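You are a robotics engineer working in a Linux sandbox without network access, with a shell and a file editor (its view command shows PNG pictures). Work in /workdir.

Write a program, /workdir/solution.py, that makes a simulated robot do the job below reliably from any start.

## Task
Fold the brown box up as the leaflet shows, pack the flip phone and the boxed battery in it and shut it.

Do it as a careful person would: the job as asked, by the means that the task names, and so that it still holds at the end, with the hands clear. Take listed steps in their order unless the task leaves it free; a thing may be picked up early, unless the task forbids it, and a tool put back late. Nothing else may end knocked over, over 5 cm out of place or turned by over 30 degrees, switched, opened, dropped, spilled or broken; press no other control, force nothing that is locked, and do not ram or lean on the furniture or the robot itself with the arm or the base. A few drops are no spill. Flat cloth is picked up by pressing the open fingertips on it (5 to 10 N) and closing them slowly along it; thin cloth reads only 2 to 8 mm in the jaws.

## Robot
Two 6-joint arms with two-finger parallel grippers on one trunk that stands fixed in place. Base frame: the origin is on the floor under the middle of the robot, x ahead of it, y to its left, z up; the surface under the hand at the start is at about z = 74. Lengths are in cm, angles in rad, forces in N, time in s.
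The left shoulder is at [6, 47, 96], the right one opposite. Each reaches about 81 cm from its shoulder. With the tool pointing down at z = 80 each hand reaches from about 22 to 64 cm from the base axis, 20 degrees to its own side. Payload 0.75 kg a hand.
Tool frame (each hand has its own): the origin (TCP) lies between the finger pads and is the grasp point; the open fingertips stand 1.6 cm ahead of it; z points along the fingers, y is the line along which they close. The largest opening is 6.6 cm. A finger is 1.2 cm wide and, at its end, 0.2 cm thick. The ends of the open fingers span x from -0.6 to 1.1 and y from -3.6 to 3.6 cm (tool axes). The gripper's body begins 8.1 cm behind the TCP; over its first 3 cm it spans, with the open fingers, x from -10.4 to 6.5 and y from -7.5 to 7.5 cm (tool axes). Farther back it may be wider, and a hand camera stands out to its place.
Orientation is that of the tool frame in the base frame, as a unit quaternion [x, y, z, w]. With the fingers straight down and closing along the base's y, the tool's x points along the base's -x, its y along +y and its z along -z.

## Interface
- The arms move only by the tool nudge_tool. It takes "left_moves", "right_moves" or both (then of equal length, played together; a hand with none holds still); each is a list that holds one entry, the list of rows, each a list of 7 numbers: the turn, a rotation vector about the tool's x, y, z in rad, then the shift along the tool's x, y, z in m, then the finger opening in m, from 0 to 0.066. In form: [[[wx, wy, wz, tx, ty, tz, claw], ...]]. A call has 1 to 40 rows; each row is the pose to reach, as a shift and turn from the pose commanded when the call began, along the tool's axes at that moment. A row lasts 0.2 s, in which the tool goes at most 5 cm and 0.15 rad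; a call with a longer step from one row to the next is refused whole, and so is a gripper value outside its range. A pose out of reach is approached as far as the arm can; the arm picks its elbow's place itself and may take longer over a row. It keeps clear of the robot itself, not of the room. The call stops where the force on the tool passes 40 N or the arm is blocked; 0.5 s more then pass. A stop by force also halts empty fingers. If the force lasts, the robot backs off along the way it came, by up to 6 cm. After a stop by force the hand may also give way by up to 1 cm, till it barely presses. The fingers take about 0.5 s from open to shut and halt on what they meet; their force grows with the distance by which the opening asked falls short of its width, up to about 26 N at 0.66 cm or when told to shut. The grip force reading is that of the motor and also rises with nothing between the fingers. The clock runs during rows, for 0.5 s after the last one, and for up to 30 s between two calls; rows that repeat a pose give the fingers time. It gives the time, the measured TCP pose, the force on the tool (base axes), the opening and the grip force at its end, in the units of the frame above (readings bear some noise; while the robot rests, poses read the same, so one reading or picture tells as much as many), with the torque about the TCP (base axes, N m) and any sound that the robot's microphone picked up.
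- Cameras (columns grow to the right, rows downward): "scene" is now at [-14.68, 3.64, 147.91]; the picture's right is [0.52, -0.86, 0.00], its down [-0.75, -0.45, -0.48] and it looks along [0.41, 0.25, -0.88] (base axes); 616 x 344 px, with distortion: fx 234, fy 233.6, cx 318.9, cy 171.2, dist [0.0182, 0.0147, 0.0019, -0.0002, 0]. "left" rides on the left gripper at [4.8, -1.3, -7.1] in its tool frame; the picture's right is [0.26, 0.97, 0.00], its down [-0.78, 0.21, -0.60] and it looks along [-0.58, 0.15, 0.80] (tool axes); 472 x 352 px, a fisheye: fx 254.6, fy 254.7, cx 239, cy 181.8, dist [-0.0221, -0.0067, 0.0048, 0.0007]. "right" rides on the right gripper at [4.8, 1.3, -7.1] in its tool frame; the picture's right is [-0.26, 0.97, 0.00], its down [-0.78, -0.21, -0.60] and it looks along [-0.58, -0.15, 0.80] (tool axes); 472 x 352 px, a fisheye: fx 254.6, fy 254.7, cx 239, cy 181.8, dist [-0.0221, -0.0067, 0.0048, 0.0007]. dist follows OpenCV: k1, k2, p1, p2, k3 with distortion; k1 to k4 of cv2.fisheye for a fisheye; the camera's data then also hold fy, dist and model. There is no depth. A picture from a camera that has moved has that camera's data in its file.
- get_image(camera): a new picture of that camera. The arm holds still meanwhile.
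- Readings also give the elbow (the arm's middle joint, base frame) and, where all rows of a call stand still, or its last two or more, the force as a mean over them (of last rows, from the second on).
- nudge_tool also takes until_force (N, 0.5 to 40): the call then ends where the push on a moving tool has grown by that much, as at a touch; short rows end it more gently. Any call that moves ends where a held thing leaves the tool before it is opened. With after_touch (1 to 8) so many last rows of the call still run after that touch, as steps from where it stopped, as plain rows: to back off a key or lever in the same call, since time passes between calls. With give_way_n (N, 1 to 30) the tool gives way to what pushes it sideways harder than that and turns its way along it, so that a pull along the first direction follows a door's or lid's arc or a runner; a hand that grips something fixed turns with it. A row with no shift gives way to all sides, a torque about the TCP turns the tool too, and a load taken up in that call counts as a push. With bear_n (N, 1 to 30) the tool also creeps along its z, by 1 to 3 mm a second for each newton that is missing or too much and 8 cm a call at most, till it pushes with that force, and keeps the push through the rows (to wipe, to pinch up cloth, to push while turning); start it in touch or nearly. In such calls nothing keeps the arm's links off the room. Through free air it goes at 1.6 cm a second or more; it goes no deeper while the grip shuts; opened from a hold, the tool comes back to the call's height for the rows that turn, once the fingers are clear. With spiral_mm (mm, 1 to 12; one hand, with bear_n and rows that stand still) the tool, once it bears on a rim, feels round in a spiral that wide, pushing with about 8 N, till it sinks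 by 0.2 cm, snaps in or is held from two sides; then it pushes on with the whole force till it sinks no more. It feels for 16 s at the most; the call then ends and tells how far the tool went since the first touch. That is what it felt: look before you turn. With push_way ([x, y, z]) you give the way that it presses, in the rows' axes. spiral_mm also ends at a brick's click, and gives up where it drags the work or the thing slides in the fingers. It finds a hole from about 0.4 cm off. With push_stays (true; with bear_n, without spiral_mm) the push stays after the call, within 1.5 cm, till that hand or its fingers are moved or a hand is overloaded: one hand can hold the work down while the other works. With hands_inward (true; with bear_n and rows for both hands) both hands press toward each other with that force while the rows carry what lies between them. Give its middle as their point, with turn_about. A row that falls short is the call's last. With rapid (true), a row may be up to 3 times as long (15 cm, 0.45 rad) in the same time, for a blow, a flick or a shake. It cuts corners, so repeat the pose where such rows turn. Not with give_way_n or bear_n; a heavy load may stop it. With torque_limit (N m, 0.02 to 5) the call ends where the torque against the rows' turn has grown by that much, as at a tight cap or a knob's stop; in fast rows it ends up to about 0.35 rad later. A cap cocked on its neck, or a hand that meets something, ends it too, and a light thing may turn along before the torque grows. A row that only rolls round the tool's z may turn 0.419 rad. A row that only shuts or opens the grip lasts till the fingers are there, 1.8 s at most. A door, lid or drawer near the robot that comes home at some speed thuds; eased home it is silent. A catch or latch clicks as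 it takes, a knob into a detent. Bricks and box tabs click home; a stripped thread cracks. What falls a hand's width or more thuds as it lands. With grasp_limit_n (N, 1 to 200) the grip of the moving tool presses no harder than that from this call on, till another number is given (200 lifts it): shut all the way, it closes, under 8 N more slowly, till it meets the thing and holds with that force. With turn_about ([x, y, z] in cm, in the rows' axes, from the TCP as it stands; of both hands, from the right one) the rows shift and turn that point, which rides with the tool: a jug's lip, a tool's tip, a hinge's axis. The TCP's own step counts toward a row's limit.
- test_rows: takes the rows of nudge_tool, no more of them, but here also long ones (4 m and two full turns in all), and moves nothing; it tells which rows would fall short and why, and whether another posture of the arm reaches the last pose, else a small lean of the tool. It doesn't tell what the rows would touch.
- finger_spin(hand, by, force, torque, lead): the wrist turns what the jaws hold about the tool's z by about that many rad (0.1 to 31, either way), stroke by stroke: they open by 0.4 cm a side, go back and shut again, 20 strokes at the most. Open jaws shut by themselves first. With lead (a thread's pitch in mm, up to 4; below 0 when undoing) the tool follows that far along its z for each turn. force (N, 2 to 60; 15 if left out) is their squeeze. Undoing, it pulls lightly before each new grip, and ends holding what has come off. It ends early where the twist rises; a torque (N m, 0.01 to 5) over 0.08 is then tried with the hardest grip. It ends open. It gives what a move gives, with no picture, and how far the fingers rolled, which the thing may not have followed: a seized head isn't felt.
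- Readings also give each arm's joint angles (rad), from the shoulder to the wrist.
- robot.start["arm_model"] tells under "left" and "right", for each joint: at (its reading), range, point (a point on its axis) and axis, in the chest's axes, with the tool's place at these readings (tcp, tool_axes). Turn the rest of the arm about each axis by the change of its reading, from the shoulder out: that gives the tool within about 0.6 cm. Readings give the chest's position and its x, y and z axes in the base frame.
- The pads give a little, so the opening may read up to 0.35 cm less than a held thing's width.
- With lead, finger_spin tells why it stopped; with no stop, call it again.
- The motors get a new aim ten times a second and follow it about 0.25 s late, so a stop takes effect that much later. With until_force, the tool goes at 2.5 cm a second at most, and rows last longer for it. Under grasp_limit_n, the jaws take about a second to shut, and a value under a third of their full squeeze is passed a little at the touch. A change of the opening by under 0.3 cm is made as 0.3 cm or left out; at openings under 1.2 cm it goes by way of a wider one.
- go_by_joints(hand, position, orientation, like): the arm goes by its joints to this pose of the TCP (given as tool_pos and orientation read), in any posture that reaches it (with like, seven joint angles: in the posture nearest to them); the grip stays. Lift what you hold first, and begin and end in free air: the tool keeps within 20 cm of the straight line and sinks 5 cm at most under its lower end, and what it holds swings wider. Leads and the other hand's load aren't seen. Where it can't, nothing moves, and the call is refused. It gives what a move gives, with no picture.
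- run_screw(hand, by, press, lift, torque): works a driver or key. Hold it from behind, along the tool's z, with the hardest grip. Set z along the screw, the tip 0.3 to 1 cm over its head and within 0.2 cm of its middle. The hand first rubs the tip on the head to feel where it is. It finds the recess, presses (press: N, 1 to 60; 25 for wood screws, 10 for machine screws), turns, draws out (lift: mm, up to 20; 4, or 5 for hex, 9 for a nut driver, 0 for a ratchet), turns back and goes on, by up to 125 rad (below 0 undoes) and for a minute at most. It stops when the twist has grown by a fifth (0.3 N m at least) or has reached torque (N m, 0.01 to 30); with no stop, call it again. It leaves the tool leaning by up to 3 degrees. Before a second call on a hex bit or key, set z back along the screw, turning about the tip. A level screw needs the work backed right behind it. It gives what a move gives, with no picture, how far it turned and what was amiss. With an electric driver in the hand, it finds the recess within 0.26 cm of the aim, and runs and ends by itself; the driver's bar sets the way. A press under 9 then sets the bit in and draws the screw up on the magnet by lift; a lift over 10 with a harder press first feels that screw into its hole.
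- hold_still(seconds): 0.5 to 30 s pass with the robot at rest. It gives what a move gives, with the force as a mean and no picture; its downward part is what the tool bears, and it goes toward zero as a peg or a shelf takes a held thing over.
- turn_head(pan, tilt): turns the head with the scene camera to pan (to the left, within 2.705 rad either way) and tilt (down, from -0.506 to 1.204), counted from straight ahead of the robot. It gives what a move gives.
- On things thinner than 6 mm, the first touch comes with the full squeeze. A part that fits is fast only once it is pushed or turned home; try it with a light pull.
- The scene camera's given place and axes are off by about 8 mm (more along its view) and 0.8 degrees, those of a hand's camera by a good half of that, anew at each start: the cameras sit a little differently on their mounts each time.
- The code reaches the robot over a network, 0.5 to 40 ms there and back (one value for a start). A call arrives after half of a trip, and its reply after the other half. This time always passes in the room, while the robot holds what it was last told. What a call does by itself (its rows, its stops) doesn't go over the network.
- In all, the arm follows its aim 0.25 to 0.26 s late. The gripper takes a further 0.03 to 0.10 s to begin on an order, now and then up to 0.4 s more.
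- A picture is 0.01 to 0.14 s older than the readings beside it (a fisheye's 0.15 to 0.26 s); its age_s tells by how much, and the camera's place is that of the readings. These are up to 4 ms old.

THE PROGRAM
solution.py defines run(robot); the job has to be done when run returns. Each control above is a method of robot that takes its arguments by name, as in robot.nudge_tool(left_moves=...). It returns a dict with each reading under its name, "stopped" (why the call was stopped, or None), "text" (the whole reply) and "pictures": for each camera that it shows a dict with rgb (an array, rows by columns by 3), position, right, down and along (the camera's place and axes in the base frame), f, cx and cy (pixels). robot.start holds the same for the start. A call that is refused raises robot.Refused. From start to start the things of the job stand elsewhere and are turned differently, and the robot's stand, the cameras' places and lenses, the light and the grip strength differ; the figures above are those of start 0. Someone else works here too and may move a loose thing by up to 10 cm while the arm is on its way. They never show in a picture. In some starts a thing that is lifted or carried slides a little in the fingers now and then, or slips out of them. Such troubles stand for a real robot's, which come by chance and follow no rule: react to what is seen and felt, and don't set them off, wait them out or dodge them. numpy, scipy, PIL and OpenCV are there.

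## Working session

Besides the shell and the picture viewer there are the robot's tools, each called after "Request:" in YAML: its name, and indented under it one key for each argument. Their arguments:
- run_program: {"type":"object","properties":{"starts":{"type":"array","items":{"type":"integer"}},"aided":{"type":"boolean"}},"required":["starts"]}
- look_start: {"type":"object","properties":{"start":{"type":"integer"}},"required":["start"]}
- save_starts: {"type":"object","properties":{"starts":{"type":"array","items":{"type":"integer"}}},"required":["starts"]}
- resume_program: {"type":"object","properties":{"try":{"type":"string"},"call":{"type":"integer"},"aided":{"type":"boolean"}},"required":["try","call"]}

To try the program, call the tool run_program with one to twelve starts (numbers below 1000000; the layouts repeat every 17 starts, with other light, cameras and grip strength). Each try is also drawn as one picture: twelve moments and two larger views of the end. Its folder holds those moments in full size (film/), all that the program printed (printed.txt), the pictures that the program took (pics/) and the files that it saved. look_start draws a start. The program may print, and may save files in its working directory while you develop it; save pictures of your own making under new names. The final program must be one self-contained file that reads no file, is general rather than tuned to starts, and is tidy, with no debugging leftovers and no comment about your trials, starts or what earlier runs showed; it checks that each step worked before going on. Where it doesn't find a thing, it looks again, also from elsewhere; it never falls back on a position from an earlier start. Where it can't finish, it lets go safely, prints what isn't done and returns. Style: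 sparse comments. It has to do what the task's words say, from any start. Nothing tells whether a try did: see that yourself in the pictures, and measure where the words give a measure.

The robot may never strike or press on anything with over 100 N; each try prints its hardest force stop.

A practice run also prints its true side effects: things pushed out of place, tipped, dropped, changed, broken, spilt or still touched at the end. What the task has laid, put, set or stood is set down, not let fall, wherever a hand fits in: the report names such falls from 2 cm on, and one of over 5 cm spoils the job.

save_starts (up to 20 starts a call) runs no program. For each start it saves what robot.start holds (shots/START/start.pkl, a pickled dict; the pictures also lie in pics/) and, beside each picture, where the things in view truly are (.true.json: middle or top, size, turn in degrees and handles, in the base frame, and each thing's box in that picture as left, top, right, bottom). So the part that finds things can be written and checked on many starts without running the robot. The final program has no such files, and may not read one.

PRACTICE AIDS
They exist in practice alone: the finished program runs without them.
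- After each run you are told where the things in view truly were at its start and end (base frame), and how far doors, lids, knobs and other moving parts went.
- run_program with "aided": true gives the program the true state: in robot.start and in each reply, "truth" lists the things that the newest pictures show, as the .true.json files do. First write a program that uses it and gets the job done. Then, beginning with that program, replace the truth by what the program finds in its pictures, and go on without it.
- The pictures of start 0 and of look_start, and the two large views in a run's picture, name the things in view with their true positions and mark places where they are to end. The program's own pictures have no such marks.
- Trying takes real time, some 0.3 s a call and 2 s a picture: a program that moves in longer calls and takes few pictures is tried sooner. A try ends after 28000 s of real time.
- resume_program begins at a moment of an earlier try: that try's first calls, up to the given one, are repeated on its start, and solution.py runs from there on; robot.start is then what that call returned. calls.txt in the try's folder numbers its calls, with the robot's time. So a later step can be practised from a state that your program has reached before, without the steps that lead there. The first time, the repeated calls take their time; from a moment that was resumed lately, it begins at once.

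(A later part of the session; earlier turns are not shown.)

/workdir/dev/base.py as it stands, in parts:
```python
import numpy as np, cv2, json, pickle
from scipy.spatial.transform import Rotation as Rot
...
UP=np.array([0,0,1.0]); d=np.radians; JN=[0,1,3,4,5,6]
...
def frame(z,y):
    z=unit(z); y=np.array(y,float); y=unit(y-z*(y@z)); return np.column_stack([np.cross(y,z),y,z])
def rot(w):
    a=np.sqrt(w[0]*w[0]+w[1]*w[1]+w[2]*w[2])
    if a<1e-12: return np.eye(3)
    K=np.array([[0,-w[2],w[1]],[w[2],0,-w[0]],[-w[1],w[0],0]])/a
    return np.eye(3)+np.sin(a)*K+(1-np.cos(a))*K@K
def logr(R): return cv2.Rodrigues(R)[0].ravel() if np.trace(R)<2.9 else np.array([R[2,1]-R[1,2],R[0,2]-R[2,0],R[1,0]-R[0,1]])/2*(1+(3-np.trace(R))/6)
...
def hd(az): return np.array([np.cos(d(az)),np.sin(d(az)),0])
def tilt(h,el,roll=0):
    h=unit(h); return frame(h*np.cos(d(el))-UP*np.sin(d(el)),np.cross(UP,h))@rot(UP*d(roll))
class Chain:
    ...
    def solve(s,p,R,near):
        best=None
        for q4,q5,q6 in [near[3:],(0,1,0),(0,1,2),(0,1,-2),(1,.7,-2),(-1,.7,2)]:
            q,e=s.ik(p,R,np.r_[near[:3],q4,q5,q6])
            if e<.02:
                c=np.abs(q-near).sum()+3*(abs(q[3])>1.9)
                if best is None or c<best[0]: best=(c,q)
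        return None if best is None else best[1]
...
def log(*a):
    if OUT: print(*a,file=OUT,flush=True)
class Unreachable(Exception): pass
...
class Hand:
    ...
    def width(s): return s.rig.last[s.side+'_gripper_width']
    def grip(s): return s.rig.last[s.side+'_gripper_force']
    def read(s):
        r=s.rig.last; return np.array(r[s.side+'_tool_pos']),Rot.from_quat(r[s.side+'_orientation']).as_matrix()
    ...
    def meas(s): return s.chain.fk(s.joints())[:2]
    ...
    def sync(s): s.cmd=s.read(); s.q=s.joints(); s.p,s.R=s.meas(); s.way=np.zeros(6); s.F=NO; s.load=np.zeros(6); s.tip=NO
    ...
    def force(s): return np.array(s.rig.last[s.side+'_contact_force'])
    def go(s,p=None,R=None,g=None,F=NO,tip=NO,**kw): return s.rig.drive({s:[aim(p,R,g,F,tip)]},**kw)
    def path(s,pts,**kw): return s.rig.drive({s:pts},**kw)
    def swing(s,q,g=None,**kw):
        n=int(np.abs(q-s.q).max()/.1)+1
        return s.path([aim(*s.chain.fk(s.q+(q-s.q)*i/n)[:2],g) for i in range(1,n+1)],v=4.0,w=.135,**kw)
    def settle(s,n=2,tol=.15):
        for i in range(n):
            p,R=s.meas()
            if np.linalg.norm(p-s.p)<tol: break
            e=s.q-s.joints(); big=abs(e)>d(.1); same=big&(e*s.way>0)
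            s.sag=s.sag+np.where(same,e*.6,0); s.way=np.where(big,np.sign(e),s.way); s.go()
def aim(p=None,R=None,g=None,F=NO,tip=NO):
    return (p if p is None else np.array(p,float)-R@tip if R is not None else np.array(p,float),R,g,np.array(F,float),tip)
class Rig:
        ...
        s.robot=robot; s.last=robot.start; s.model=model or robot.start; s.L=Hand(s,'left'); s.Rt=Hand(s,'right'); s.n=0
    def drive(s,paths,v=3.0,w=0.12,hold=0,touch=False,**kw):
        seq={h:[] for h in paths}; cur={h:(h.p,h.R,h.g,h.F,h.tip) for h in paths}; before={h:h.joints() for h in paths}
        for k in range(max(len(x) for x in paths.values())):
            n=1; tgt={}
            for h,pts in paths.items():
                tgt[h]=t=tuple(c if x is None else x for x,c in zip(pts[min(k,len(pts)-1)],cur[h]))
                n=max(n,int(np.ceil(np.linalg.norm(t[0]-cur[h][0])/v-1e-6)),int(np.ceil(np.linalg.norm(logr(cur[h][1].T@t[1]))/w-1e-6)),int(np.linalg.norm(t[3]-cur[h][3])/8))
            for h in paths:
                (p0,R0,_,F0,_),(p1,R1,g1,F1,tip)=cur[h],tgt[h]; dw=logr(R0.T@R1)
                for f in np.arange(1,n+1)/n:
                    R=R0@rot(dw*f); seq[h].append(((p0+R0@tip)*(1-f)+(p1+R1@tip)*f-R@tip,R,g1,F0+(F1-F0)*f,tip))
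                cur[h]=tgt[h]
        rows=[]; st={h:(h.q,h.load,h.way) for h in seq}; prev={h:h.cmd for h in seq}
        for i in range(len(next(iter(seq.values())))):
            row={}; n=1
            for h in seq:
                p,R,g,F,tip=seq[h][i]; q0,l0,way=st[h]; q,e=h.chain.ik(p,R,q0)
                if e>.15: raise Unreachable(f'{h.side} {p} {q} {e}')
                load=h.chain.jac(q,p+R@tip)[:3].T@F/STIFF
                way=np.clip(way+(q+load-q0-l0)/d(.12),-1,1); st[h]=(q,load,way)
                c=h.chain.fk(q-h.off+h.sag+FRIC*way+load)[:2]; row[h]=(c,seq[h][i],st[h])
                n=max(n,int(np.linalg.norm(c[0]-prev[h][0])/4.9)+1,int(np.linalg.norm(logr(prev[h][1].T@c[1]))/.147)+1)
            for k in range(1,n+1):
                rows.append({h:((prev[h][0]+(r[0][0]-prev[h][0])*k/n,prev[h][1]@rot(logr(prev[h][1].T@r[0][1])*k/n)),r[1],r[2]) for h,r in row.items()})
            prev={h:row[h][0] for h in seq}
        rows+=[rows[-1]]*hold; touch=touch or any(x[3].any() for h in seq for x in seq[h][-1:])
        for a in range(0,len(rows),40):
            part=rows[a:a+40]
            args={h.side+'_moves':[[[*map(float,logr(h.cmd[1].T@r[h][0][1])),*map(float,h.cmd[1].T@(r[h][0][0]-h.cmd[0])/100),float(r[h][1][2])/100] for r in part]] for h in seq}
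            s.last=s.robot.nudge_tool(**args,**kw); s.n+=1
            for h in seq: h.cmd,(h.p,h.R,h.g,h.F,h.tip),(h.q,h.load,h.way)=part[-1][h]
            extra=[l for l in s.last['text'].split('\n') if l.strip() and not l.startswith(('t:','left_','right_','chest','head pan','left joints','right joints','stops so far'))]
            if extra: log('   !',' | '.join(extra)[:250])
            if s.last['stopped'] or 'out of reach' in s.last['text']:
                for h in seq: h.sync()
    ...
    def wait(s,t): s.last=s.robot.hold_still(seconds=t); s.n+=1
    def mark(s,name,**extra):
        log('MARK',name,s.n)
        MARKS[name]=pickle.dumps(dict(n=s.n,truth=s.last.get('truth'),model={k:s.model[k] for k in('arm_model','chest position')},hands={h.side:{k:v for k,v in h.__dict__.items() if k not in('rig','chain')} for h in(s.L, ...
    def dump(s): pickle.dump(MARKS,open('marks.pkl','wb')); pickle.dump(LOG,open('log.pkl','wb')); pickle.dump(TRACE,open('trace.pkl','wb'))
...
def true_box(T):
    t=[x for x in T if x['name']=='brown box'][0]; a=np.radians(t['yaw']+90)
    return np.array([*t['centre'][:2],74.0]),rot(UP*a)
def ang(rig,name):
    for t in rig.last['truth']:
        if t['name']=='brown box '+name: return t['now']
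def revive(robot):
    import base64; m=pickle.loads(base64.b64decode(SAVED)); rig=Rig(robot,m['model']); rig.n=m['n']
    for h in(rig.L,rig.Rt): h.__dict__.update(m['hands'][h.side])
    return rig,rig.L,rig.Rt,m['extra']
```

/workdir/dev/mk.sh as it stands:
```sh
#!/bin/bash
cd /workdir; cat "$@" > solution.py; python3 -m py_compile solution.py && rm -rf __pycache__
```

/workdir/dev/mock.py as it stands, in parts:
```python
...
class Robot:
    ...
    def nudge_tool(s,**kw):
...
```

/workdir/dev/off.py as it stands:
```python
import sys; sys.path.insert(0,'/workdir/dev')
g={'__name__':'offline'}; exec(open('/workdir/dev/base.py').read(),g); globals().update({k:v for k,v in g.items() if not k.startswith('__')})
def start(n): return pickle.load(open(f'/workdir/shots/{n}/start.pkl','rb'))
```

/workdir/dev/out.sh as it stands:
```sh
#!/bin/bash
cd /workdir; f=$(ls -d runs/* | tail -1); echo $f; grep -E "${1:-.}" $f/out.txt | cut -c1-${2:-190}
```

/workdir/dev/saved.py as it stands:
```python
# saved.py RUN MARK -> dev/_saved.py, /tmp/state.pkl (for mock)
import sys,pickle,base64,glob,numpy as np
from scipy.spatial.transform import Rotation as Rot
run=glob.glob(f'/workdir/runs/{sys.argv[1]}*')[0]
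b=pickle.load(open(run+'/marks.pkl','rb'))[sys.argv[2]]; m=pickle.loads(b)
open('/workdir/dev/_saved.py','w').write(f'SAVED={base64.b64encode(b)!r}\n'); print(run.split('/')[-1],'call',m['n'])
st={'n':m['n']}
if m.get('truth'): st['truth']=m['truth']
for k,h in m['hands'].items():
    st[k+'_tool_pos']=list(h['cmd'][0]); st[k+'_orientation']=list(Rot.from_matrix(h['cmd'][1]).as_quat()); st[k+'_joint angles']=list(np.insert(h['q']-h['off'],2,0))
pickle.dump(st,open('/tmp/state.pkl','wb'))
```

Request:
run_program:
  starts: [2]
  aided: true

```text
start 2: the program ran to its end; ended at 86 s after 39 calls; force stops 0; side effects: none; picture: runs/018_start2/film.png
truly, at the start (base frame, cm): brown box middle [34.9, 9.5, 74.1], turned -78.0 degrees; flip phone middle [29.2, 36.7, 74.9], turned -63.0 degrees; brown box inside top [35.1, 9.5, 74.3], turned -78.0 degrees; boxed battery middle [47.9, -9.3, 74.8], turned 177.0 degrees; brown box right side middle [37.3, -1.6, 74.1], turned to 0.0 degrees (shut 90.0, open 0.0); brown box right front ear middle [29.5, -3.3, 74.1], turned to -0.0 degrees (shut 90.0, open 0.0); brown box right back ear middle [44.9, 0.1, 74.1], turned to 0.0 degrees (shut 90.0, open 0.0); brown box front wall middle [27.2, 7.8, 74.1], turned to -0.0 degrees (shut 90.0, open 0.0); brown box wall top middle [24.8, 7.3, 74.1], turned to -0.0 degrees (shut 90.0, open 0.0); brown box left lid wing middle [47.7, 22.8, 74.1], turned to 0.0 degrees (shut 90.0, open 0.0); brown box inner wall middle [22.4, 6.7, 74.1], turned to -0.0 degrees (shut 90.0, open 0.0); brown box left back ear middle [40.1, 22.2, 74.1], turned to 0.0 degrees (shut 90.0, open 0.0); brown box back wall middle [42.5, 11.1, 74.1], turned to -0.0 degrees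 (shut 90.0, open 0.0); brown box right lid wing middle [52.1, 2.7, 74.1], turned to 0.0 degrees (shut 90.0, open 0.0); brown box left side middle [32.5, 20.5, 74.1], turned to 0.0 degrees (shut 90.0, open 0.0); brown box lid middle [49.7, 12.7, 74.1], turned to -0.0 degrees (shut 90.0, open 0.0)
truly, at the end (base frame, cm): brown box middle [35.3, 6.2, 74.2], turned -76.0 degrees; flip phone middle [29.2, 36.7, 74.9], turned -63.0 degrees; brown box inside top [35.5, 6.2, 74.3], turned -76.0 degrees; boxed battery middle [47.9, -9.3, 74.8], turned 177.0 degrees; brown box left side middle [33.0, 15.2, 76.3], turned to 86.5 degrees (shut 90.0, open 0.0); brown box left back ear middle [40.3, 17.6, 76.2], turned to -13.9 degrees (shut 90.0, open 0.0); brown box left front ear middle [25.2, 13.9, 76.3], turned to -14.1 degrees (shut 90.0, open 0.0); brown box back wall middle [42.9, 8.1, 74.1], turned to -0.0 degrees (shut 90.0, open 0.0); brown box front wall middle [27.7, 4.3, 74.2], turned to 0.1 degrees (shut 90.0, open 0.0); brown box wall top middle [25.3, 3.6, 74.2], turned to -0.0 degrees (shut 90.0, open 0.0); brown box left lid wing middle [47.7, 19.9, 74.2], turned to 0.1 degrees (shut 90.0, open 0.0); brown box inner wall middle [22.9, 3.0, 74.2], turned to -0.0 degrees (shut 90.0, open 0.0); brown box lid middle [50.0, 9.9, 74.2], turned to 0.0 degrees (shut 90.0, open 0.0); brown box right side middle [38.1, -4.8, 74.2], turned to 0.4 degrees (shut 90.0, open 0.0); red charging lead middle [29.0, -30.9, 74.2]; brown box right back ear middle [45.6, -2.9, 74.2], turned to 0.2 degrees (shut 90.0, open 0.0)
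truly, parts that move: brown box right side turns from 90 (shut) to 0 (open) degrees: 0 at the start, 0 to 0.4 on the way, 0.4 at the end; brown box right front ear turns from 90 (shut) to 0 (open) degrees: -0 at the start, -0 to 0.5 on the way, 0.4 at the end; brown box right back ear turns from 90 (shut) to 0 (open) degrees: 0 at the start, 0 to 0.3 on the way, 0.2 at the end; brown box front wall turns from 90 (shut) to 0 (open) degrees: -0 at the start, -0 to 0.3 on the way, 0.1 at the end; brown box wall top turns from 90 (shut) to 0 (open) degrees: -0 at the start, -0 to -0 on the way, -0 at the end; brown box left lid wing turns from 90 (shut) to 0 (open) degrees: 0 at the start, 0 to 0.1 on the way, 0.1 at the end; brown box inner wall turns from 90 (shut) to 0 (open) degrees: -0 at the start, -0 to -0 on the way, -0 at the end; brown box left back ear turns from 90 (shut) to 0 (open) degrees: 0 at the start, -31 to 0.1 on the way, -13.9 at the end
```

```bash
cd /workdir && dev/out.sh 'RES|!|MARK'
```

```text
runs/018_start2
RES #6 down [-1.82 0.40 | 4.62 0.00] g6.46 0N Fz20  0.0 slid 0.00
RES #7 closed [-1.00 0.26 | 4.37 0.03] g5.37 13N Fz23  0.3 slid 0.10
RES #8 lifted [-1.01 0.32 | 2.62 2.25] g4.11 0N Fz24  4.9 slid 0.10
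RES #9 off [-1.07 5.41 | 5.53 5.38] g6.60 0N Fz-3  4.9 slid -0.17
RES #11 down [-1.54 0.31 | 4.94 -0.03] g6.49 0N Fz20  4.9 slid 0.00
RES #12 closed [-1.13 0.25 | 4.33 0.00] g5.47 12N Fz23  4.9 slid 0.10
RES #13 lifted [-0.89 0.33 | 3.32 2.69] g4.83 10N Fz27  44.3 slid -0.02
RES #14 off [-0.95 5.40 | 5.65 5.40] g6.60 0N Fz-2  19.5 slid -0.31
RES #18 down [-1.70 0.25 | 4.90 0.21] g6.60 1N Fz19  19.5 slid 0.00
RES #19 closed [-1.46 0.25 | 4.15 0.25] g5.61 9N Fz22  21.0 slid 0.19
RES #20 lifted [-1.08 0.37 | 2.20 3.03] g4.22 12N Fz31  72.7 slid 0.00
RES #21 off [-1.13 5.31 | 5.47 5.34] g6.60 0N Fz-4  36.7 slid -1.24
RES #25 down [-2.30 0.26 | 4.30 0.21] g6.60 1N Fz18  36.7 slid 0.00
RES #26 closed [-2.08 0.23 | 3.26 0.20] g5.34 2N Fz18  42.8 slid 0.22
RES #27 turned [-2.03 0.34 | -0.79 1.23] g1.53 4N Fz29  137.4 slid 0.31
   ! stopped in row 6 (left hand): the held thing left the tool; the commanded pose is now the measured one
RES #28 goal142 [-1.70 0.62 | -0.89 1.24] g1.02 2N Fz3  131.0 slid -0.10
RES #29 held [-1.68 0.67 | -0.90 1.28] g0.99 1N Fz4  128.0 slid -0.22
RES #30 off [-1.87 5.49 | 4.69 5.37] g6.56 0N Fz-3  76.0 slid -1.07
RES #34 down [-4.23 0.23 | 2.37 0.16] g6.60 1N Fz21  76.0 slid 0.00
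RES #35 closed [-3.96 0.24 | 0.70 0.19] g4.66 0N Fz20  80.4 slid 0.22
RES #36 turned [-3.94 0.35 | -1.69 2.00] g2.79 0N Fz28  139.5 slid 0.32
RES #37 goal142 [-3.87 0.45 | -2.22 1.70] g2.07 10N Fz20  147.2 slid 0.10
RES #38 held [-4.14 0.35 | -2.31 1.70] g2.28 0N Fz21  146.9 slid -0.12
RES #39 off [-4.16 5.20 | 2.44 5.23] g6.60 0N Fz-3  86.5 slid -0.51
MARK side1 39
```

View /workdir/runs/018_start2/film.png

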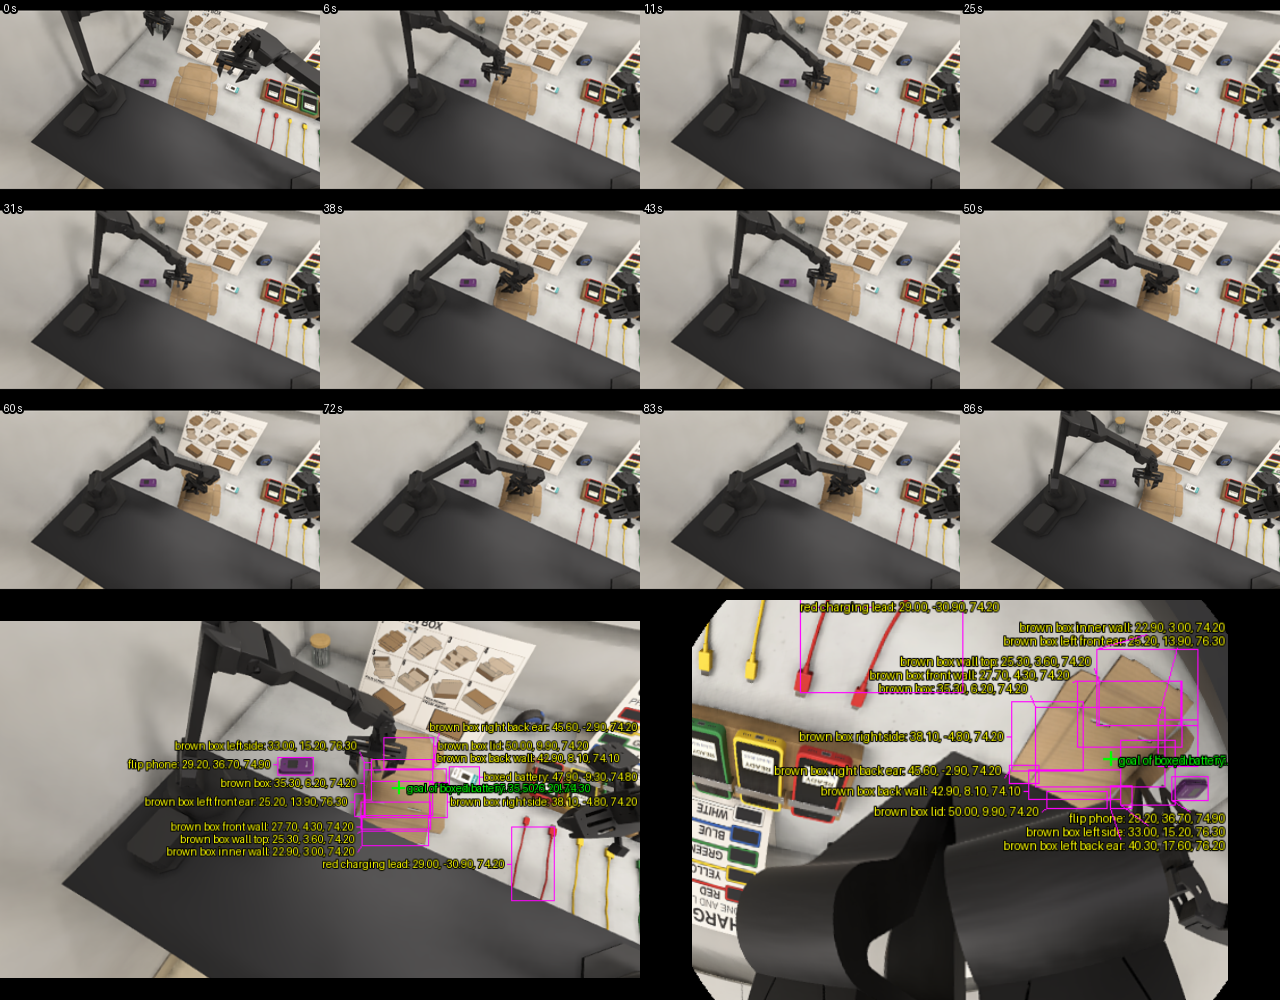

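```bash
cd /workdir
python3 - <<'E'
import re
s=open('dev/base.py').read()
old=s[s.index("        for a in range(0,len(rows),40):"):s.index("        for h in seq:\n            m,Rm=h.meas()")]
new='''        while rows:
            part=rows[:40]
            args={h.side+'_moves':[[[*map(float,logr(h.cmd[1].T@r[h][0][1])),*map(float,h.cmd[1].T@(r[h][0][0]-h.cmd[0])/100),float(r[h][1][2])/100] for r in part]] for h in seq}
            s.last=s.robot.nudge_tool(**args,**kw); s.n+=1; why=s.last['stopped'] or ''
            for h in seq: h.cmd,(h.p,h.R,h.g,h.F,h.tip),(h.q,h.load,h.way)=part[-1][h]
            extra=[l for l in s.last['text'].split('\\n') if l.strip() and not l.startswith(('t:','left_','right_','chest','head pan','left joints','right joints','stops so far'))]
            if extra: log('   !',' | '.join(extra)[:250])
            rows=rows[40:]
            if 'held thing left' in why and not carry:
                rows=part[max(int(re.search(r'row (\\d+)',s.last['text'])[1])-2,0):]+rows
                for h in seq: h.cmd=h.read()
                rows.insert(0,{h:(((h.cmd[0]+r[0][0])/2,h.cmd[1]@rot(logr(h.cmd[1].T@r[0][1])/2)),r[1],r[2]) for h,r in rows[0].items()})
            elif why or 'out of reach' in s.last['text']:
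                for h in seq: h.sync()
                touch=True; break
'''
s=s.replace(old,new).replace("hold=0,touch=False,**kw","hold=0,touch=False,carry=False,**kw").replace("import numpy as np, cv2, json, pickle","import numpy as np, cv2, json, pickle, re")
open('dev/base.py','w').write(s)
E
cat > dev/p2.py <<'E'
import os; REAL=os.getcwd()!='/tmp/mock'
FLAPS={'left side':((0,9.15),(0,1),4.3),'right side':((1.5,-9.15),(0,-1),4.3),'left lid wing':((16.2,8.73),(0,1),3.49),'right lid wing':((16.2,-8.73),(0,-1),3.49),'lid flap':((20.33,0),(1,0),3.5),'inner wall':((-10.3,0),(-1,0),4.39)}
CARD=.28; ZT=.17
class Box:
    def __init__(s,rig,ang=None): s.rig=rig; s.ang=ang or {}; s.update(True)
    def update(s,first=False):
        if not REAL and not first: return
        T=s.rig.last['truth']
        if any(t['name']=='brown box' for t in T): s.o,s.B=true_box(T); s.o=s.o+UP*ZT
        else: log('NO BOX IN TRUTH')
        s.ang.update({t['name'][10:]:t['now'] for t in T if 'now' in t})
    def at(s,u,v,z=0): return s.o+s.B@np.array([u,v,z],float)
    def dir(s,u,v): return s.B@np.array([u,v,0.])
    def local(s,p): return s.B.T@(p-s.o)
    def psi(s): return np.degrees(np.arctan2(s.B[1,0],s.B[0,0]))
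def short(rig):
    T=rig.last['truth']; o=[]
    for t in T:
        if t['name']=='brown box': o.insert(0,'[%.1f %.1f %.2f y%.0f t%.0f]'%(*t['centre'],t['yaw']+90,t['tilt']))
        elif 'now' in t and abs(t['now'])>1: o.append(''.join(w[0] if w!='wing' else 'W' for w in t['name'][10:].split())+'=%.0f'%t['now'])
    return ' '.join(o)
def note(rig,box,tag,hand=None,tip=None):
    x=''
    if hand: x='%s g%.2f %.0fN F%s'%(box.local(hand.at(tip)),hand.width(),hand.grip(),hand.force().round())
    log('RES #%d'%rig.n,tag,x,short(rig))
def travel(hand,a,up=8):
    p,R,g=a[:3]
    if np.linalg.norm(hand.p-p)>9 or np.linalg.norm(logr(hand.R@R.T))>.8:
        q=hand.chain.solve(p,R,hand.q)
        if q is None: raise Unreachable(f'{hand.side} {p}')
        hand.swing(q,g)
    else: hand.path([a])
def fold_pass(rig,hand,box,name,sgn,goal,hold,pitch=0,press=17):
    (hu,hv),nn,Lf=FLAPS[name]; H=box.at(hu,hv); n=box.dir(*nn); a=np.cross(n,UP); R0=rot(n*d(pitch))@frame(-UP,sgn*n); th0=max(box.ang.get(name,0),0)
    tx=.25 if not pitch else .74 if R0[2,0]<0 else -.23
    def P(s,z,phi,g,gg=None,F=0):
        return aim(H+n*s+UP*z,rot(a*d(phi))@R0,g if gg is None else min(max(gg,0),6.6),-UP*F,np.array([tx,-sgn*g/2,1.6]))
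    def tips(tag):
        g=hand.width(); a,b=[hand.at(np.array([tx,k*sgn*g/2,1.6]))-H for k in(-1,1)]
        log('RES #%d %s [%.2f %.2f | %.2f %.2f] g%.2f %.0fN Fz%.0f '%(rig.n,tag,a@n,a[2],b@n,b[2],g,hand.grip(),hand.force()[2]),ang(rig,name),'slid %.2f'%((true_box(rig.last['truth'])[0]-box.o)@n)); return a@n,g
    flat=th0<9; edge=Lf*np.cos(d(th0))+.14*np.sin(d(th0)); s=max(-Lf,edge+.5-6.6); f0=-3.7 if flat else -1; z=CARD
    top=Lf*np.sin(d(th0))+1.2
    travel(hand,P(s,max(top+1.5,5.5),f0,6.6))
    hand.path([P(s,top,f0,6.6)]); hand.settle()
    hand.path([P(s,z,f0,6.6),P(s,z,f0,6.6,F=press)],v=.6); tips('down')
    g=edge-s
    hand.path([P(s,z,f0,g,g-(1.6 if flat else .8),press)],hold=3,grasp_limit_n=16 if flat else 18); s,g=tips('closed')
    hf=max(0,Lf*np.sin(d(th0))-.2)
    def G(f): return -s*np.cos(d(f))+np.sqrt(max(Lf**2-(hf-s*np.sin(d(f)))**2,0))
    if hf-s*np.sin(d(40))<.7*Lf and th0<27 or th0<27:
        top=30 if flat else 40
        hand.path([P(s,z,f,G(f),G(f)-.9,press) for f in np.arange(5,top+1,5)],hold=6); s,g=tips('lifted'); phi=top
    else:
        r=min(2.6,-s*.68); pts=[]
        def tip(th):
            x,y=r*np.cos(d(th))+.14*np.sin(d(th))-s,r*np.sin(d(th))-.14*np.cos(d(th))-.14
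            return np.degrees(np.arctan2(y,x)),np.hypot(x,y)
        f1,g1=tip(min(goal,120))
        for f in np.linspace(0,f1,9)[1:]:
            gg=max(G(f),g1); pts.append(P(s,z,f,gg,gg-.6,press))
        pts+=[P(s,z,f1,x,x-.5,press) for x in np.arange(gg-.5,g1,-.5)]
        hand.path(pts); tips('turned')
        for th in np.linspace(min(goal,120),goal,4):
            phi,g=tip(th); pts.append(P(s,z,phi,g,g-.35,press))
        hand.path(pts[-4:],hold=2,grasp_limit_n=200); tips('goal%d'%goal); rig.wait(hold); s,g=tips('held')
    gs=np.linspace(g,6.6,int((6.6-g)/.6)+2)[1:]
    hand.path([P(s,z,phi,x,x,12) for x in gs]+[P(s,z,phi/2,6.6,F=10),P(s,z+.5,5,6.6),P(s,5.5,0,6.6)],touch=True); tips('off'); box.update()
def fold(rig,hand,box,name,sgn,goal,want,hold=8,**kw):
    for k in range(6):
        fold_pass(rig,hand,box,name,sgn,goal,hold,**kw)
        if not REAL: box.ang[name]=[20,40,70,want+1][k]
        if box.ang[name]>want: break
def park(hand):
    if hand.side=='right': hand.swing(hand.chain.solve(np.array([30,-25,92.]),tilt(hd(45),70),hand.q),0)
    else: hand.swing(hand.chain.solve(np.array([34,32,92.]),tilt(hd(-45),70),hand.q),0)
def move_box(rig,hand,box,way):
    th=d(box.ang['left side']); loc=np.array([0,9.15+3.2*np.cos(th),.14+3.2*np.sin(th)])
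    def A(o,psi,z,g): B=rot(UP*d(psi)); return aim(o+B@loc+UP*z,frame(-UP,B[:,1]),g)
    o,psi=box.o,box.psi(); travel(hand,A(o,psi,4,3)); hand.settle(); hand.path([A(o,psi,0,3)],v=1.5)
    hand.path([A(o,psi,0,0)],hold=3,grasp_limit_n=200,touch=True); note(rig,box,'grasped',hand,NO)
    pts=[A(o,psi,.6,0)]
    for x,y,p in way:
        o1=np.array([x,y,o[2]]); pts+=[A(o+(o1-o)*f,psi+(p-psi)*f,.6,0) for f in np.linspace(0,1,6)[1:]]; o,psi=o1,p
    hand.path(pts,v=1.2,w=.07,carry=True); note(rig,box,'moved')
    hand.path([A(o,psi,0,0),A(o,psi,0,3)],hold=2,touch=True); hand.path([A(o,psi,5,3)]); box.update(); note(rig,box,'released')
    if not REAL: box.o,box.B=o,rot(UP*d(psi))
def take(rig,hand,name,to,yaw):
    t=[x for x in rig.last['truth'] if x['name']==name][0]; log('RES',t)
def hold_down(rig,hand,box,u,v,way,el,g,F=15):
    R=tilt(box.dir(*way),el); tip=np.array([.74,0,1.6]); p=box.at(u,v,CARD)
    travel(hand,aim(p+UP*7,R,g,tip=tip)); hand.go(p+UP*1.2,R,g,tip=tip); hand.settle()
    hand.path([aim(p,R,g,tip=tip),aim(p,R,g,-UP*F,tip)],v=.6); note(rig,box,'hold',hand,tip); box.update()
def let_go(hand,up=8):
    hand.path([aim(hand.p+UP*.3,hand.R),aim(hand.p+UP*up,hand.R)],touch=True)
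def ear(rig,hand,box,su,sv,sgn,pitch,goal=160,hold=5,zt=2.2):
    side=box.ang['left side' if sv>0 else 'right side']; n=box.dir(0,sv); e=box.dir(su,0)
    H=box.at(su*5.38,sv*(9.15+zt*np.cos(d(side))),zt); R=rot(np.cross(UP,e)*d(pitch))@frame(-UP,sgn*n); r=3.6 if su<0 else 3.2
    name=('left ' if sv>0 else 'right ')+('front' if su<0 else 'back')+' ear'; th0=box.ang.get(name,0)
    def P(x,y,z,g,gg=None): return aim(H+e*x+n*y+UP*z,R,g if gg is None else max(gg,0),tip=np.array([.25,-sgn*g/2,1.6]))
    def arc(th):
        c,s=np.cos(d(th)),np.sin(d(th)); off=.14+.6*abs(s)+.9*max(c,0)
        return r*c+off*s,-r*s+off*c
    x,y=arc(th0); tipf=lambda: np.array([.25,-sgn*hand.width()/2,1.6])
    travel(hand,P(x,y+1,4.5,1.5)); hand.settle(); hand.path([P(x,y+1,0,1.5)],v=1.5); note(rig,box,name+' down',hand,tipf())
    def G(th): return min(6.6,max(1.5,-arc(th)[1]+2.2))
    for a,b in((th0,50),(50,100)):
        hand.path([P(*arc(t),0,G(t)) for t in np.linspace(a,b,7)],touch=True); note(rig,box,'arc%d'%b,hand,tipf())
    for a,b in((100,130),(130,goal)):
        hand.path([P(*arc(t),0,-arc(t)[1]+.14+max(0,(125-t)/15)) for t in np.linspace(a,b,6)[1:]],touch=True,hold=2,grasp_limit_n=15); note(rig,box,'arc%d'%b,hand,tipf())
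    rig.wait(hold); note(rig,box,'held',hand,tipf())
    hand.path([P(*arc(t),0,-arc(t)[1]+1.) for t in np.linspace(goal,100,5)[1:]]+[P(*arc(80),1,G(100)),P(*arc(80),4.5,G(100))],touch=True); box.update(); note(rig,box,'off')
def thing(rig,name):
    t=[x for x in rig.last['truth'] if x['name']==name][0]; return np.array(t['centre']),t['yaw'],t
def pick_place(rig,hand,p,R,p1,R1,lift):
    travel(hand,aim(p+UP*6,R,6.6)); hand.go(p+UP*3,R,6.6); hand.settle(); hand.go(p,R,6.6,v=1.5); hand.go(p,R,0,hold=3,grasp_limit_n=15,touch=True)
    log('RES grasp',hand.width(),hand.grip())
    hand.path([aim(p+UP*lift,R,0),aim(p1+UP*lift,R1,0)],v=1.5,carry=True); hand.settle(); hand.go(p1,R1,0,v=.8,touch=True,carry=True); hand.go(p1,R1,6.6,hold=2,touch=True); hand.go(p1+UP*7,R1,6.6)
E
cat > dev/e14.py <<'E'
def run(robot):
    rig,L,Rr,ex=revive(robot); box=Box(rig)
    try:
        p,yaw,t=thing(rig,'boxed battery'); log('RES',t); p[2]=74+ZT+1.6+.3
        pick_place(rig,Rr,p,frame(-UP,hd(yaw)),np.array([49,-15,p[2]]),frame(-UP,hd(90)),1.5); park(Rr)
        move_box(rig,L,box,[(33,6,35),(37,4,75)]); rig.mark('moved',ang=box.ang)
        fold(rig,L,box,'right side',1,140,80,pitch=PITCH); note(rig,box,'side2'); rig.mark('side2',ang=box.ang)
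    finally: rig.dump()
PITCH=-14
E
python3 dev/saved.py 018 side1 && dev/mk.sh dev/base.py dev/_saved.py dev/p2.py dev/e14.py && python3 dev/mock.py 2 /tmp/state.pkl; grep -E 'RES .\x27name' /tmp/mock/out.txt | cut -c1-300
```

```text
018_start2 call 39
call 46 ['right'] {'leaflet': 1.0}
call 47 ['right'] {'leaflet': 0.9}
call 48 ['right'] {'leaflet': 1.0}
call 49 ['right'] {'leaflet': 0.2}
call 50 ['right'] {'leaflet': 0.2}
call 51 ['right'] {'leaflet': 1.2}
call 58 ['left'] {'plate': 2.1}
call 59 ['left'] {'plate': 1.5}
call 61 ['left'] {'reach': 0.7}Traceback (most recent call last):
  File "/workdir/dev/mock.py", line 43, in <module>
    G['run'](Robot()); print('mock ok')
    ~~~~~~~~^^^^^^^^^
  File "/workdir/solution.py", line 281, in run
    fold(rig,L,box,'right side',1,140,80,pitch=PITCH); note(rig,box,'side2'); rig.mark('side2',ang=box.ang)
    ~~~~^^^^^^^^^^^^^^^^^^^^^^^^^^^^^^^^^^^^^^^^^^^^^
  File "/workdir/solution.py", line 227, in fold
    fold_pass(rig,hand,box,name,sgn,goal,hold,**kw)
    ~~~~~~~~~^^^^^^^^^^^^^^^^^^^^^^^^^^^^^^^^^^^^^^
  File "/workdir/solution.py", line 201, in fold_pass
    hand.path([P(s,top,f0,6.6)]); hand.settle()
    ~~~~~~~~~^^^^^^^^^^^^^^^^^^^
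  File "/workdir/solution.py", line 65, in path
    def path(s,pts,**kw): return s.rig.drive({s:pts},**kw)
                                 ~~~~~~~~~~~^^^^^^^^^^^^^^
  File "/workdir/solution.py", line 97, in drive
    if e>.15: raise Unreachable(f'{h.side} {p} {q} {e}')
              ^^^^^^^^^^^^^^^^^^^^^^^^^^^^^^^^^^^^^^^^^^
<run_path>.Unreachable: left [47.69  2.35 76.91] [ 0.74  1.19  0.52  0.25  1.36 -1.13] 1.203480205282189
grep: warning: stray \ before x
```

```bash
cd /workdir && sed -i 's/np.array(\[49,-15,p\[2\]\]),frame(-UP,hd(90))/np.array([51,-13.5,p[2]]),frame(-UP,hd(180))/; s/PITCH=-14/PITCH=-22/; s/(37,4,75)/(36.5,5,75)/' dev/e14.py && dev/mk.sh dev/base.py dev/_saved.py dev/p2.py dev/e14.py && python3 dev/mock.py 2 /tmp/state.pkl; grep -E "name" /tmp/mock/out.txt | cut -c1-300
```

```text
call 49 ['right'] {'leaflet': 2.3}
call 50 ['right'] {'leaflet': 2.3}
call 58 ['left'] {'plate': 2.1}
call 59 ['left'] {'plate': 1.4}
call 67 ['left'] {'q5': 2.4}
call 68 ['left'] {'q5': 1.7}
call 75 ['left'] {'table': 1.3, 'q5': 0.4}
call 76 ['left'] {'table': 1.9, 'q5': 0.8}
call 83 ['left'] {'table': 0.8, 'q5': 0.6}
call 84 ['left'] {'table': -0.0, 'q5': 0.6}
call 86 ['left'] {'table': 1.2, 'q5': 0.5}
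call 93 ['left'] {'table': 2.3, 'q5': 0.5}
call 94 ['left'] {'table': 2.1, 'q5': 0.4}
call 96 ['left'] {'q5': 0.2}
mock ok
RES {'name': 'boxed battery', 'centre': [47.9, -9.3, 74.8], 'size': [4.2, 7.0, 1.6], 'yaw': 177.0, 'tilt': 0, 'foot_top_z': [74.0, 75.6]}
```

```bash
cd /workdir && cat > dev/e14.py <<'E'
def run(robot):
    rig,L,Rr,ex=revive(robot); box=Box(rig)
    try:
        p,yaw,t=thing(rig,'boxed battery'); p[2]=74+ZT+1.6+.3
        pick_place(rig,Rr,p,frame(-UP,hd(yaw)),np.array([51,-13.5,p[2]]),frame(-UP,hd(180)),1.5); park(Rr)
        move_box(rig,L,box,[(33,11,50)]); rig.mark('moved',ang=box.ang)
        fold(rig,L,box,'right side',1,140,80); note(rig,box,'side2'); rig.mark('side2',ang=box.ang)
        move_box(rig,L,box,[(37,4,75)]); rig.mark('station',ang=box.ang)
    finally: rig.dump()
E
dev/mk.sh dev/base.py dev/_saved.py dev/p2.py dev/e14.py && python3 dev/mock.py 2 /tmp/state.pkl
```

```text
call 49 ['right'] {'leaflet': 2.3}
call 50 ['right'] {'leaflet': 2.3}
call 58 ['left'] {'plate': 2.4}
call 59 ['left'] {'plate': 1.1}
call 68 ['left'] {'q5': 2.4}
call 75 ['left'] {'q5': 1.2}
call 76 ['left'] {'q5': 1.3}
call 83 ['left'] {'table': 2.1, 'q5': 1.2}
call 84 ['left'] {'table': 1.3, 'q5': 1.2}
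call 86 ['left'] {'plate': 1.9, 'table': 2.4, 'q5': 1.5}
call 93 ['left'] {'q5': 1.8}
call 94 ['left'] {'q5': 1.7}
call 96 ['left'] {'q5': 1.7}
call 100 ['left'] {'plate': 1.0}
call 101 ['left'] {'plate': 1.2}
call 102 ['left'] {'plate': 2.1}
call 103 ['left'] {'plate': 1.6}
mock ok
```

Request:
resume_program:
  try: "018_start2"
  call: 39
  aided: true

```text
start 2: the program ran to its end; ended at 193 s after 57 calls; force stops 0; side effects: none; picture: runs/019_start2/film.png
truly, at the start (base frame, cm): brown box middle [34.9, 9.5, 74.1], turned -78.0 degrees; flip phone middle [29.2, 36.7, 74.9], turned -63.0 degrees; brown box inside top [35.1, 9.5, 74.3], turned -78.0 degrees; boxed battery middle [47.9, -9.3, 74.8], turned 177.0 degrees; brown box right side middle [37.3, -1.6, 74.1], turned to 0.0 degrees (shut 90.0, open 0.0); brown box right front ear middle [29.5, -3.3, 74.1], turned to -0.0 degrees (shut 90.0, open 0.0); brown box right back ear middle [44.9, 0.1, 74.1], turned to 0.0 degrees (shut 90.0, open 0.0); brown box front wall middle [27.2, 7.8, 74.1], turned to -0.0 degrees (shut 90.0, open 0.0); brown box wall top middle [24.8, 7.3, 74.1], turned to -0.0 degrees (shut 90.0, open 0.0); brown box left lid wing middle [47.7, 22.8, 74.1], turned to 0.0 degrees (shut 90.0, open 0.0); brown box inner wall middle [22.4, 6.7, 74.1], turned to -0.0 degrees (shut 90.0, open 0.0); brown box left back ear middle [40.1, 22.2, 74.1], turned to 0.0 degrees (shut 90.0, open 0.0); brown box back wall middle [42.5, 11.1, 74.1], turned to -0.0 degrees (shut 90.0, open 0.0); brown box right lid wing middle [52.1, 2.7, 74.1], turned to 0.0 degrees (shut 90.0, open 0.0); brown box left side middle [32.5, 20.5, 74.1], turned to 0.0 degrees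 (shut 90.0, open 0.0); brown box lid middle [49.7, 12.7, 74.1], turned to -0.0 degrees (shut 90.0, open 0.0)
truly, at the end (base frame, cm): brown box middle [30.4, 14.2, 74.2], turned 10.0 degrees; flip phone middle [18.2, 40.3, 74.9], turned -129.0 degrees; brown box inside top [30.4, 14.3, 74.3], turned 10.0 degrees; boxed battery middle [50.7, -13.3, 74.8], turned 180.0 degrees; brown box front wall middle [31.8, 6.5, 74.2], turned to 0.2 degrees (shut 90.0, open 0.0); brown box left front ear middle [19.6, 6.5, 76.0], turned to -83.8 degrees (shut 90.0, open 0.0); brown box wall top middle [32.2, 4.0, 74.2], turned to -0.1 degrees (shut 90.0, open 0.0); brown box left side middle [21.2, 12.5, 76.3], turned to 84.8 degrees (shut 90.0, open 0.0); brown box inner wall middle [32.7, 1.6, 74.2], turned to -0.0 degrees (shut 90.0, open 0.0); brown box right front ear middle [41.1, 7.9, 76.3], turned to -0.5 degrees (shut 90.0, open 0.0); brown box left back ear middle [19.6, 20.1, 76.3], turned to -6.0 degrees (shut 90.0, open 0.0); brown box right side middle [39.7, 15.8, 76.3], turned to 82.0 degrees (shut 90.0, open 0.0); brown box back wall middle [29.0, 21.9, 74.2], turned to -0.2 degrees (shut 90.0, open 0.0); red charging lead middle [29.0, -30.9, 74.2]; brown box right back ear middle [38.4, 23.5, 76.3], turned to -1.3 degrees (shut 90.0, open 0.0); red small plug middle [42.1, -27.7, 74.4], turned -90.0 degrees
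truly, parts that move: brown box right side turns from 90 (shut) to 0 (open) degrees: 0 at the start, 0 to 138.6 on the way, 82 at the end; brown box right front ear turns from 90 (shut) to 0 (open) degrees: -0 at the start, -8.8 to 0.5 on the way, -0.5 at the end; brown box right back ear turns from 90 (shut) to 0 (open) degrees: 0 at the start, -8.8 to 0.5 on the way, -1.3 at the end; brown box front wall turns from 90 (shut) to 0 (open) degrees: -0 at the start, -0 to 1.1 on the way, 0.2 at the end; brown box wall top turns from 90 (shut) to 0 (open) degrees: -0 at the start, -0.1 to -0 on the way, -0.1 at the end; brown box left lid wing turns from 90 (shut) to 0 (open) degrees: 0 at the start, 0 to 1.4 on the way, 1.4 at the end; brown box inner wall turns from 90 (shut) to 0 (open) degrees: -0 at the start, -0 to -0 on the way, -0 at the end; brown box left back ear turns from 90 (shut) to 0 (open) degrees: 0 at the start, -31 to 0.1 on the way, -6 at the end
```

```bash
cd /workdir && dev/out.sh 'RES|!|MARK' 170
```

```text
runs/019_start2
RES grasp 4.15 9.4
RES #55 grasped [0.11 9.24 3.5 ] g0.17 33N F[ 2. -2.  7.] [35.3 6.2 74.10 y14 t0] ls=90 lbe=-14 lfe=-14
RES #56 moved  [32.8 10.9 74.40 y49 t1] ls=88 lbe=-14 lfe=-14
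RES #58 released  [32.8 11.0 74.10 y50 t0] ls=87 lbe=-14 lfe=-14
MARK moved 58
RES #61 down [-1.77 0.40 | 4.54 -0.02] g6.32 0N Fz27  0.4 slid 0.00
RES #62 closed [-0.54 0.26 | 4.22 0.09] g4.76 9N Fz12  1.7 slid -0.14
RES #63 lifted [-0.49 0.34 | 3.05 2.29] g4.05 6N Fz10  32.2 slid -0.58
RES #64 off [-0.57 5.36 | 5.99 5.36] g6.56 0N Fz2  11.1 slid -0.72
RES #68 down [-1.78 0.26 | 4.82 0.17] g6.60 1N Fz23  11.1 slid 0.00
RES #69 closed [-1.30 0.27 | 4.21 0.24] g5.51 8N Fz13  12.7 slid 0.00
RES #70 lifted [-0.75 0.40 | 2.42 3.07] g4.15 1N Fz5  54.7 slid -0.55
RES #71 off [-0.71 5.49 | 5.85 5.51] g6.56 0N Fz2  25.1 slid -0.26
RES #75 down [-2.34 0.26 | 4.26 0.09] g6.60 0N Fz25  25.1 slid 0.00
RES #76 closed [-1.83 0.25 | 3.64 0.17] g5.47 7N Fz16  29.0 slid 0.00
RES #77 lifted [-1.31 0.39 | 1.57 2.78] g3.74 0N Fz7  82.7 slid -0.20
RES #78 off [-1.41 5.48 | 5.19 5.47] g6.60 0N Fz-2  41.7 slid -0.12
RES #83 down [-2.96 0.27 | 3.64 0.10] g6.60 0N Fz25  41.7 slid 0.00
RES #84 closed [-2.70 0.25 | 2.77 0.14] g5.47 5N Fz19  50.9 slid 0.28
RES #85 turned [-2.24 0.40 | -0.88 1.48] g1.73 3N Fz8  134.7 slid 0.28
RES #86 goal140 [-2.20 0.37 | -1.02 1.35] g1.53 4N Fz16  137.6 slid 0.14
RES #87 held [-2.24 0.36 | -1.09 1.32] g1.50 4N Fz16  138.6 slid 0.06
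   ! left hand out of reach, approached as far as the arm can: row 10 (row 10: the arm can't take that pose from this posture; short by 1.0 cm and 0.105 rad)
RES #88 off [-2.14 0.36 | 2.90 4.44] g6.49 0N Fz12  82.0 slid 0.20
RES #88 side2  [32.3 11.8 74.10 y53 t0] rs=82 ls=70 lbe=-11
MARK side2 88
RES #93 grasped [-0.06 10.32  3.1 ] g0.00 26N F[ 0. -1.  2.] [30.4 14.2 74.20 y100 t0] lbe=-6 ls=85 llW=1 lfe=-84 rbe=-1 rs=82
RES #94 moved  [30.4 14.2 74.20 y100 t0] lfe=-84 ls=85 lbe=-6 rs=82 rbe=-1
RES #96 released  [30.4 14.2 74.20 y100 t0] lfe=-84 ls=85 lbe=-6 rs=82 rbe=-1
MARK station 96
```

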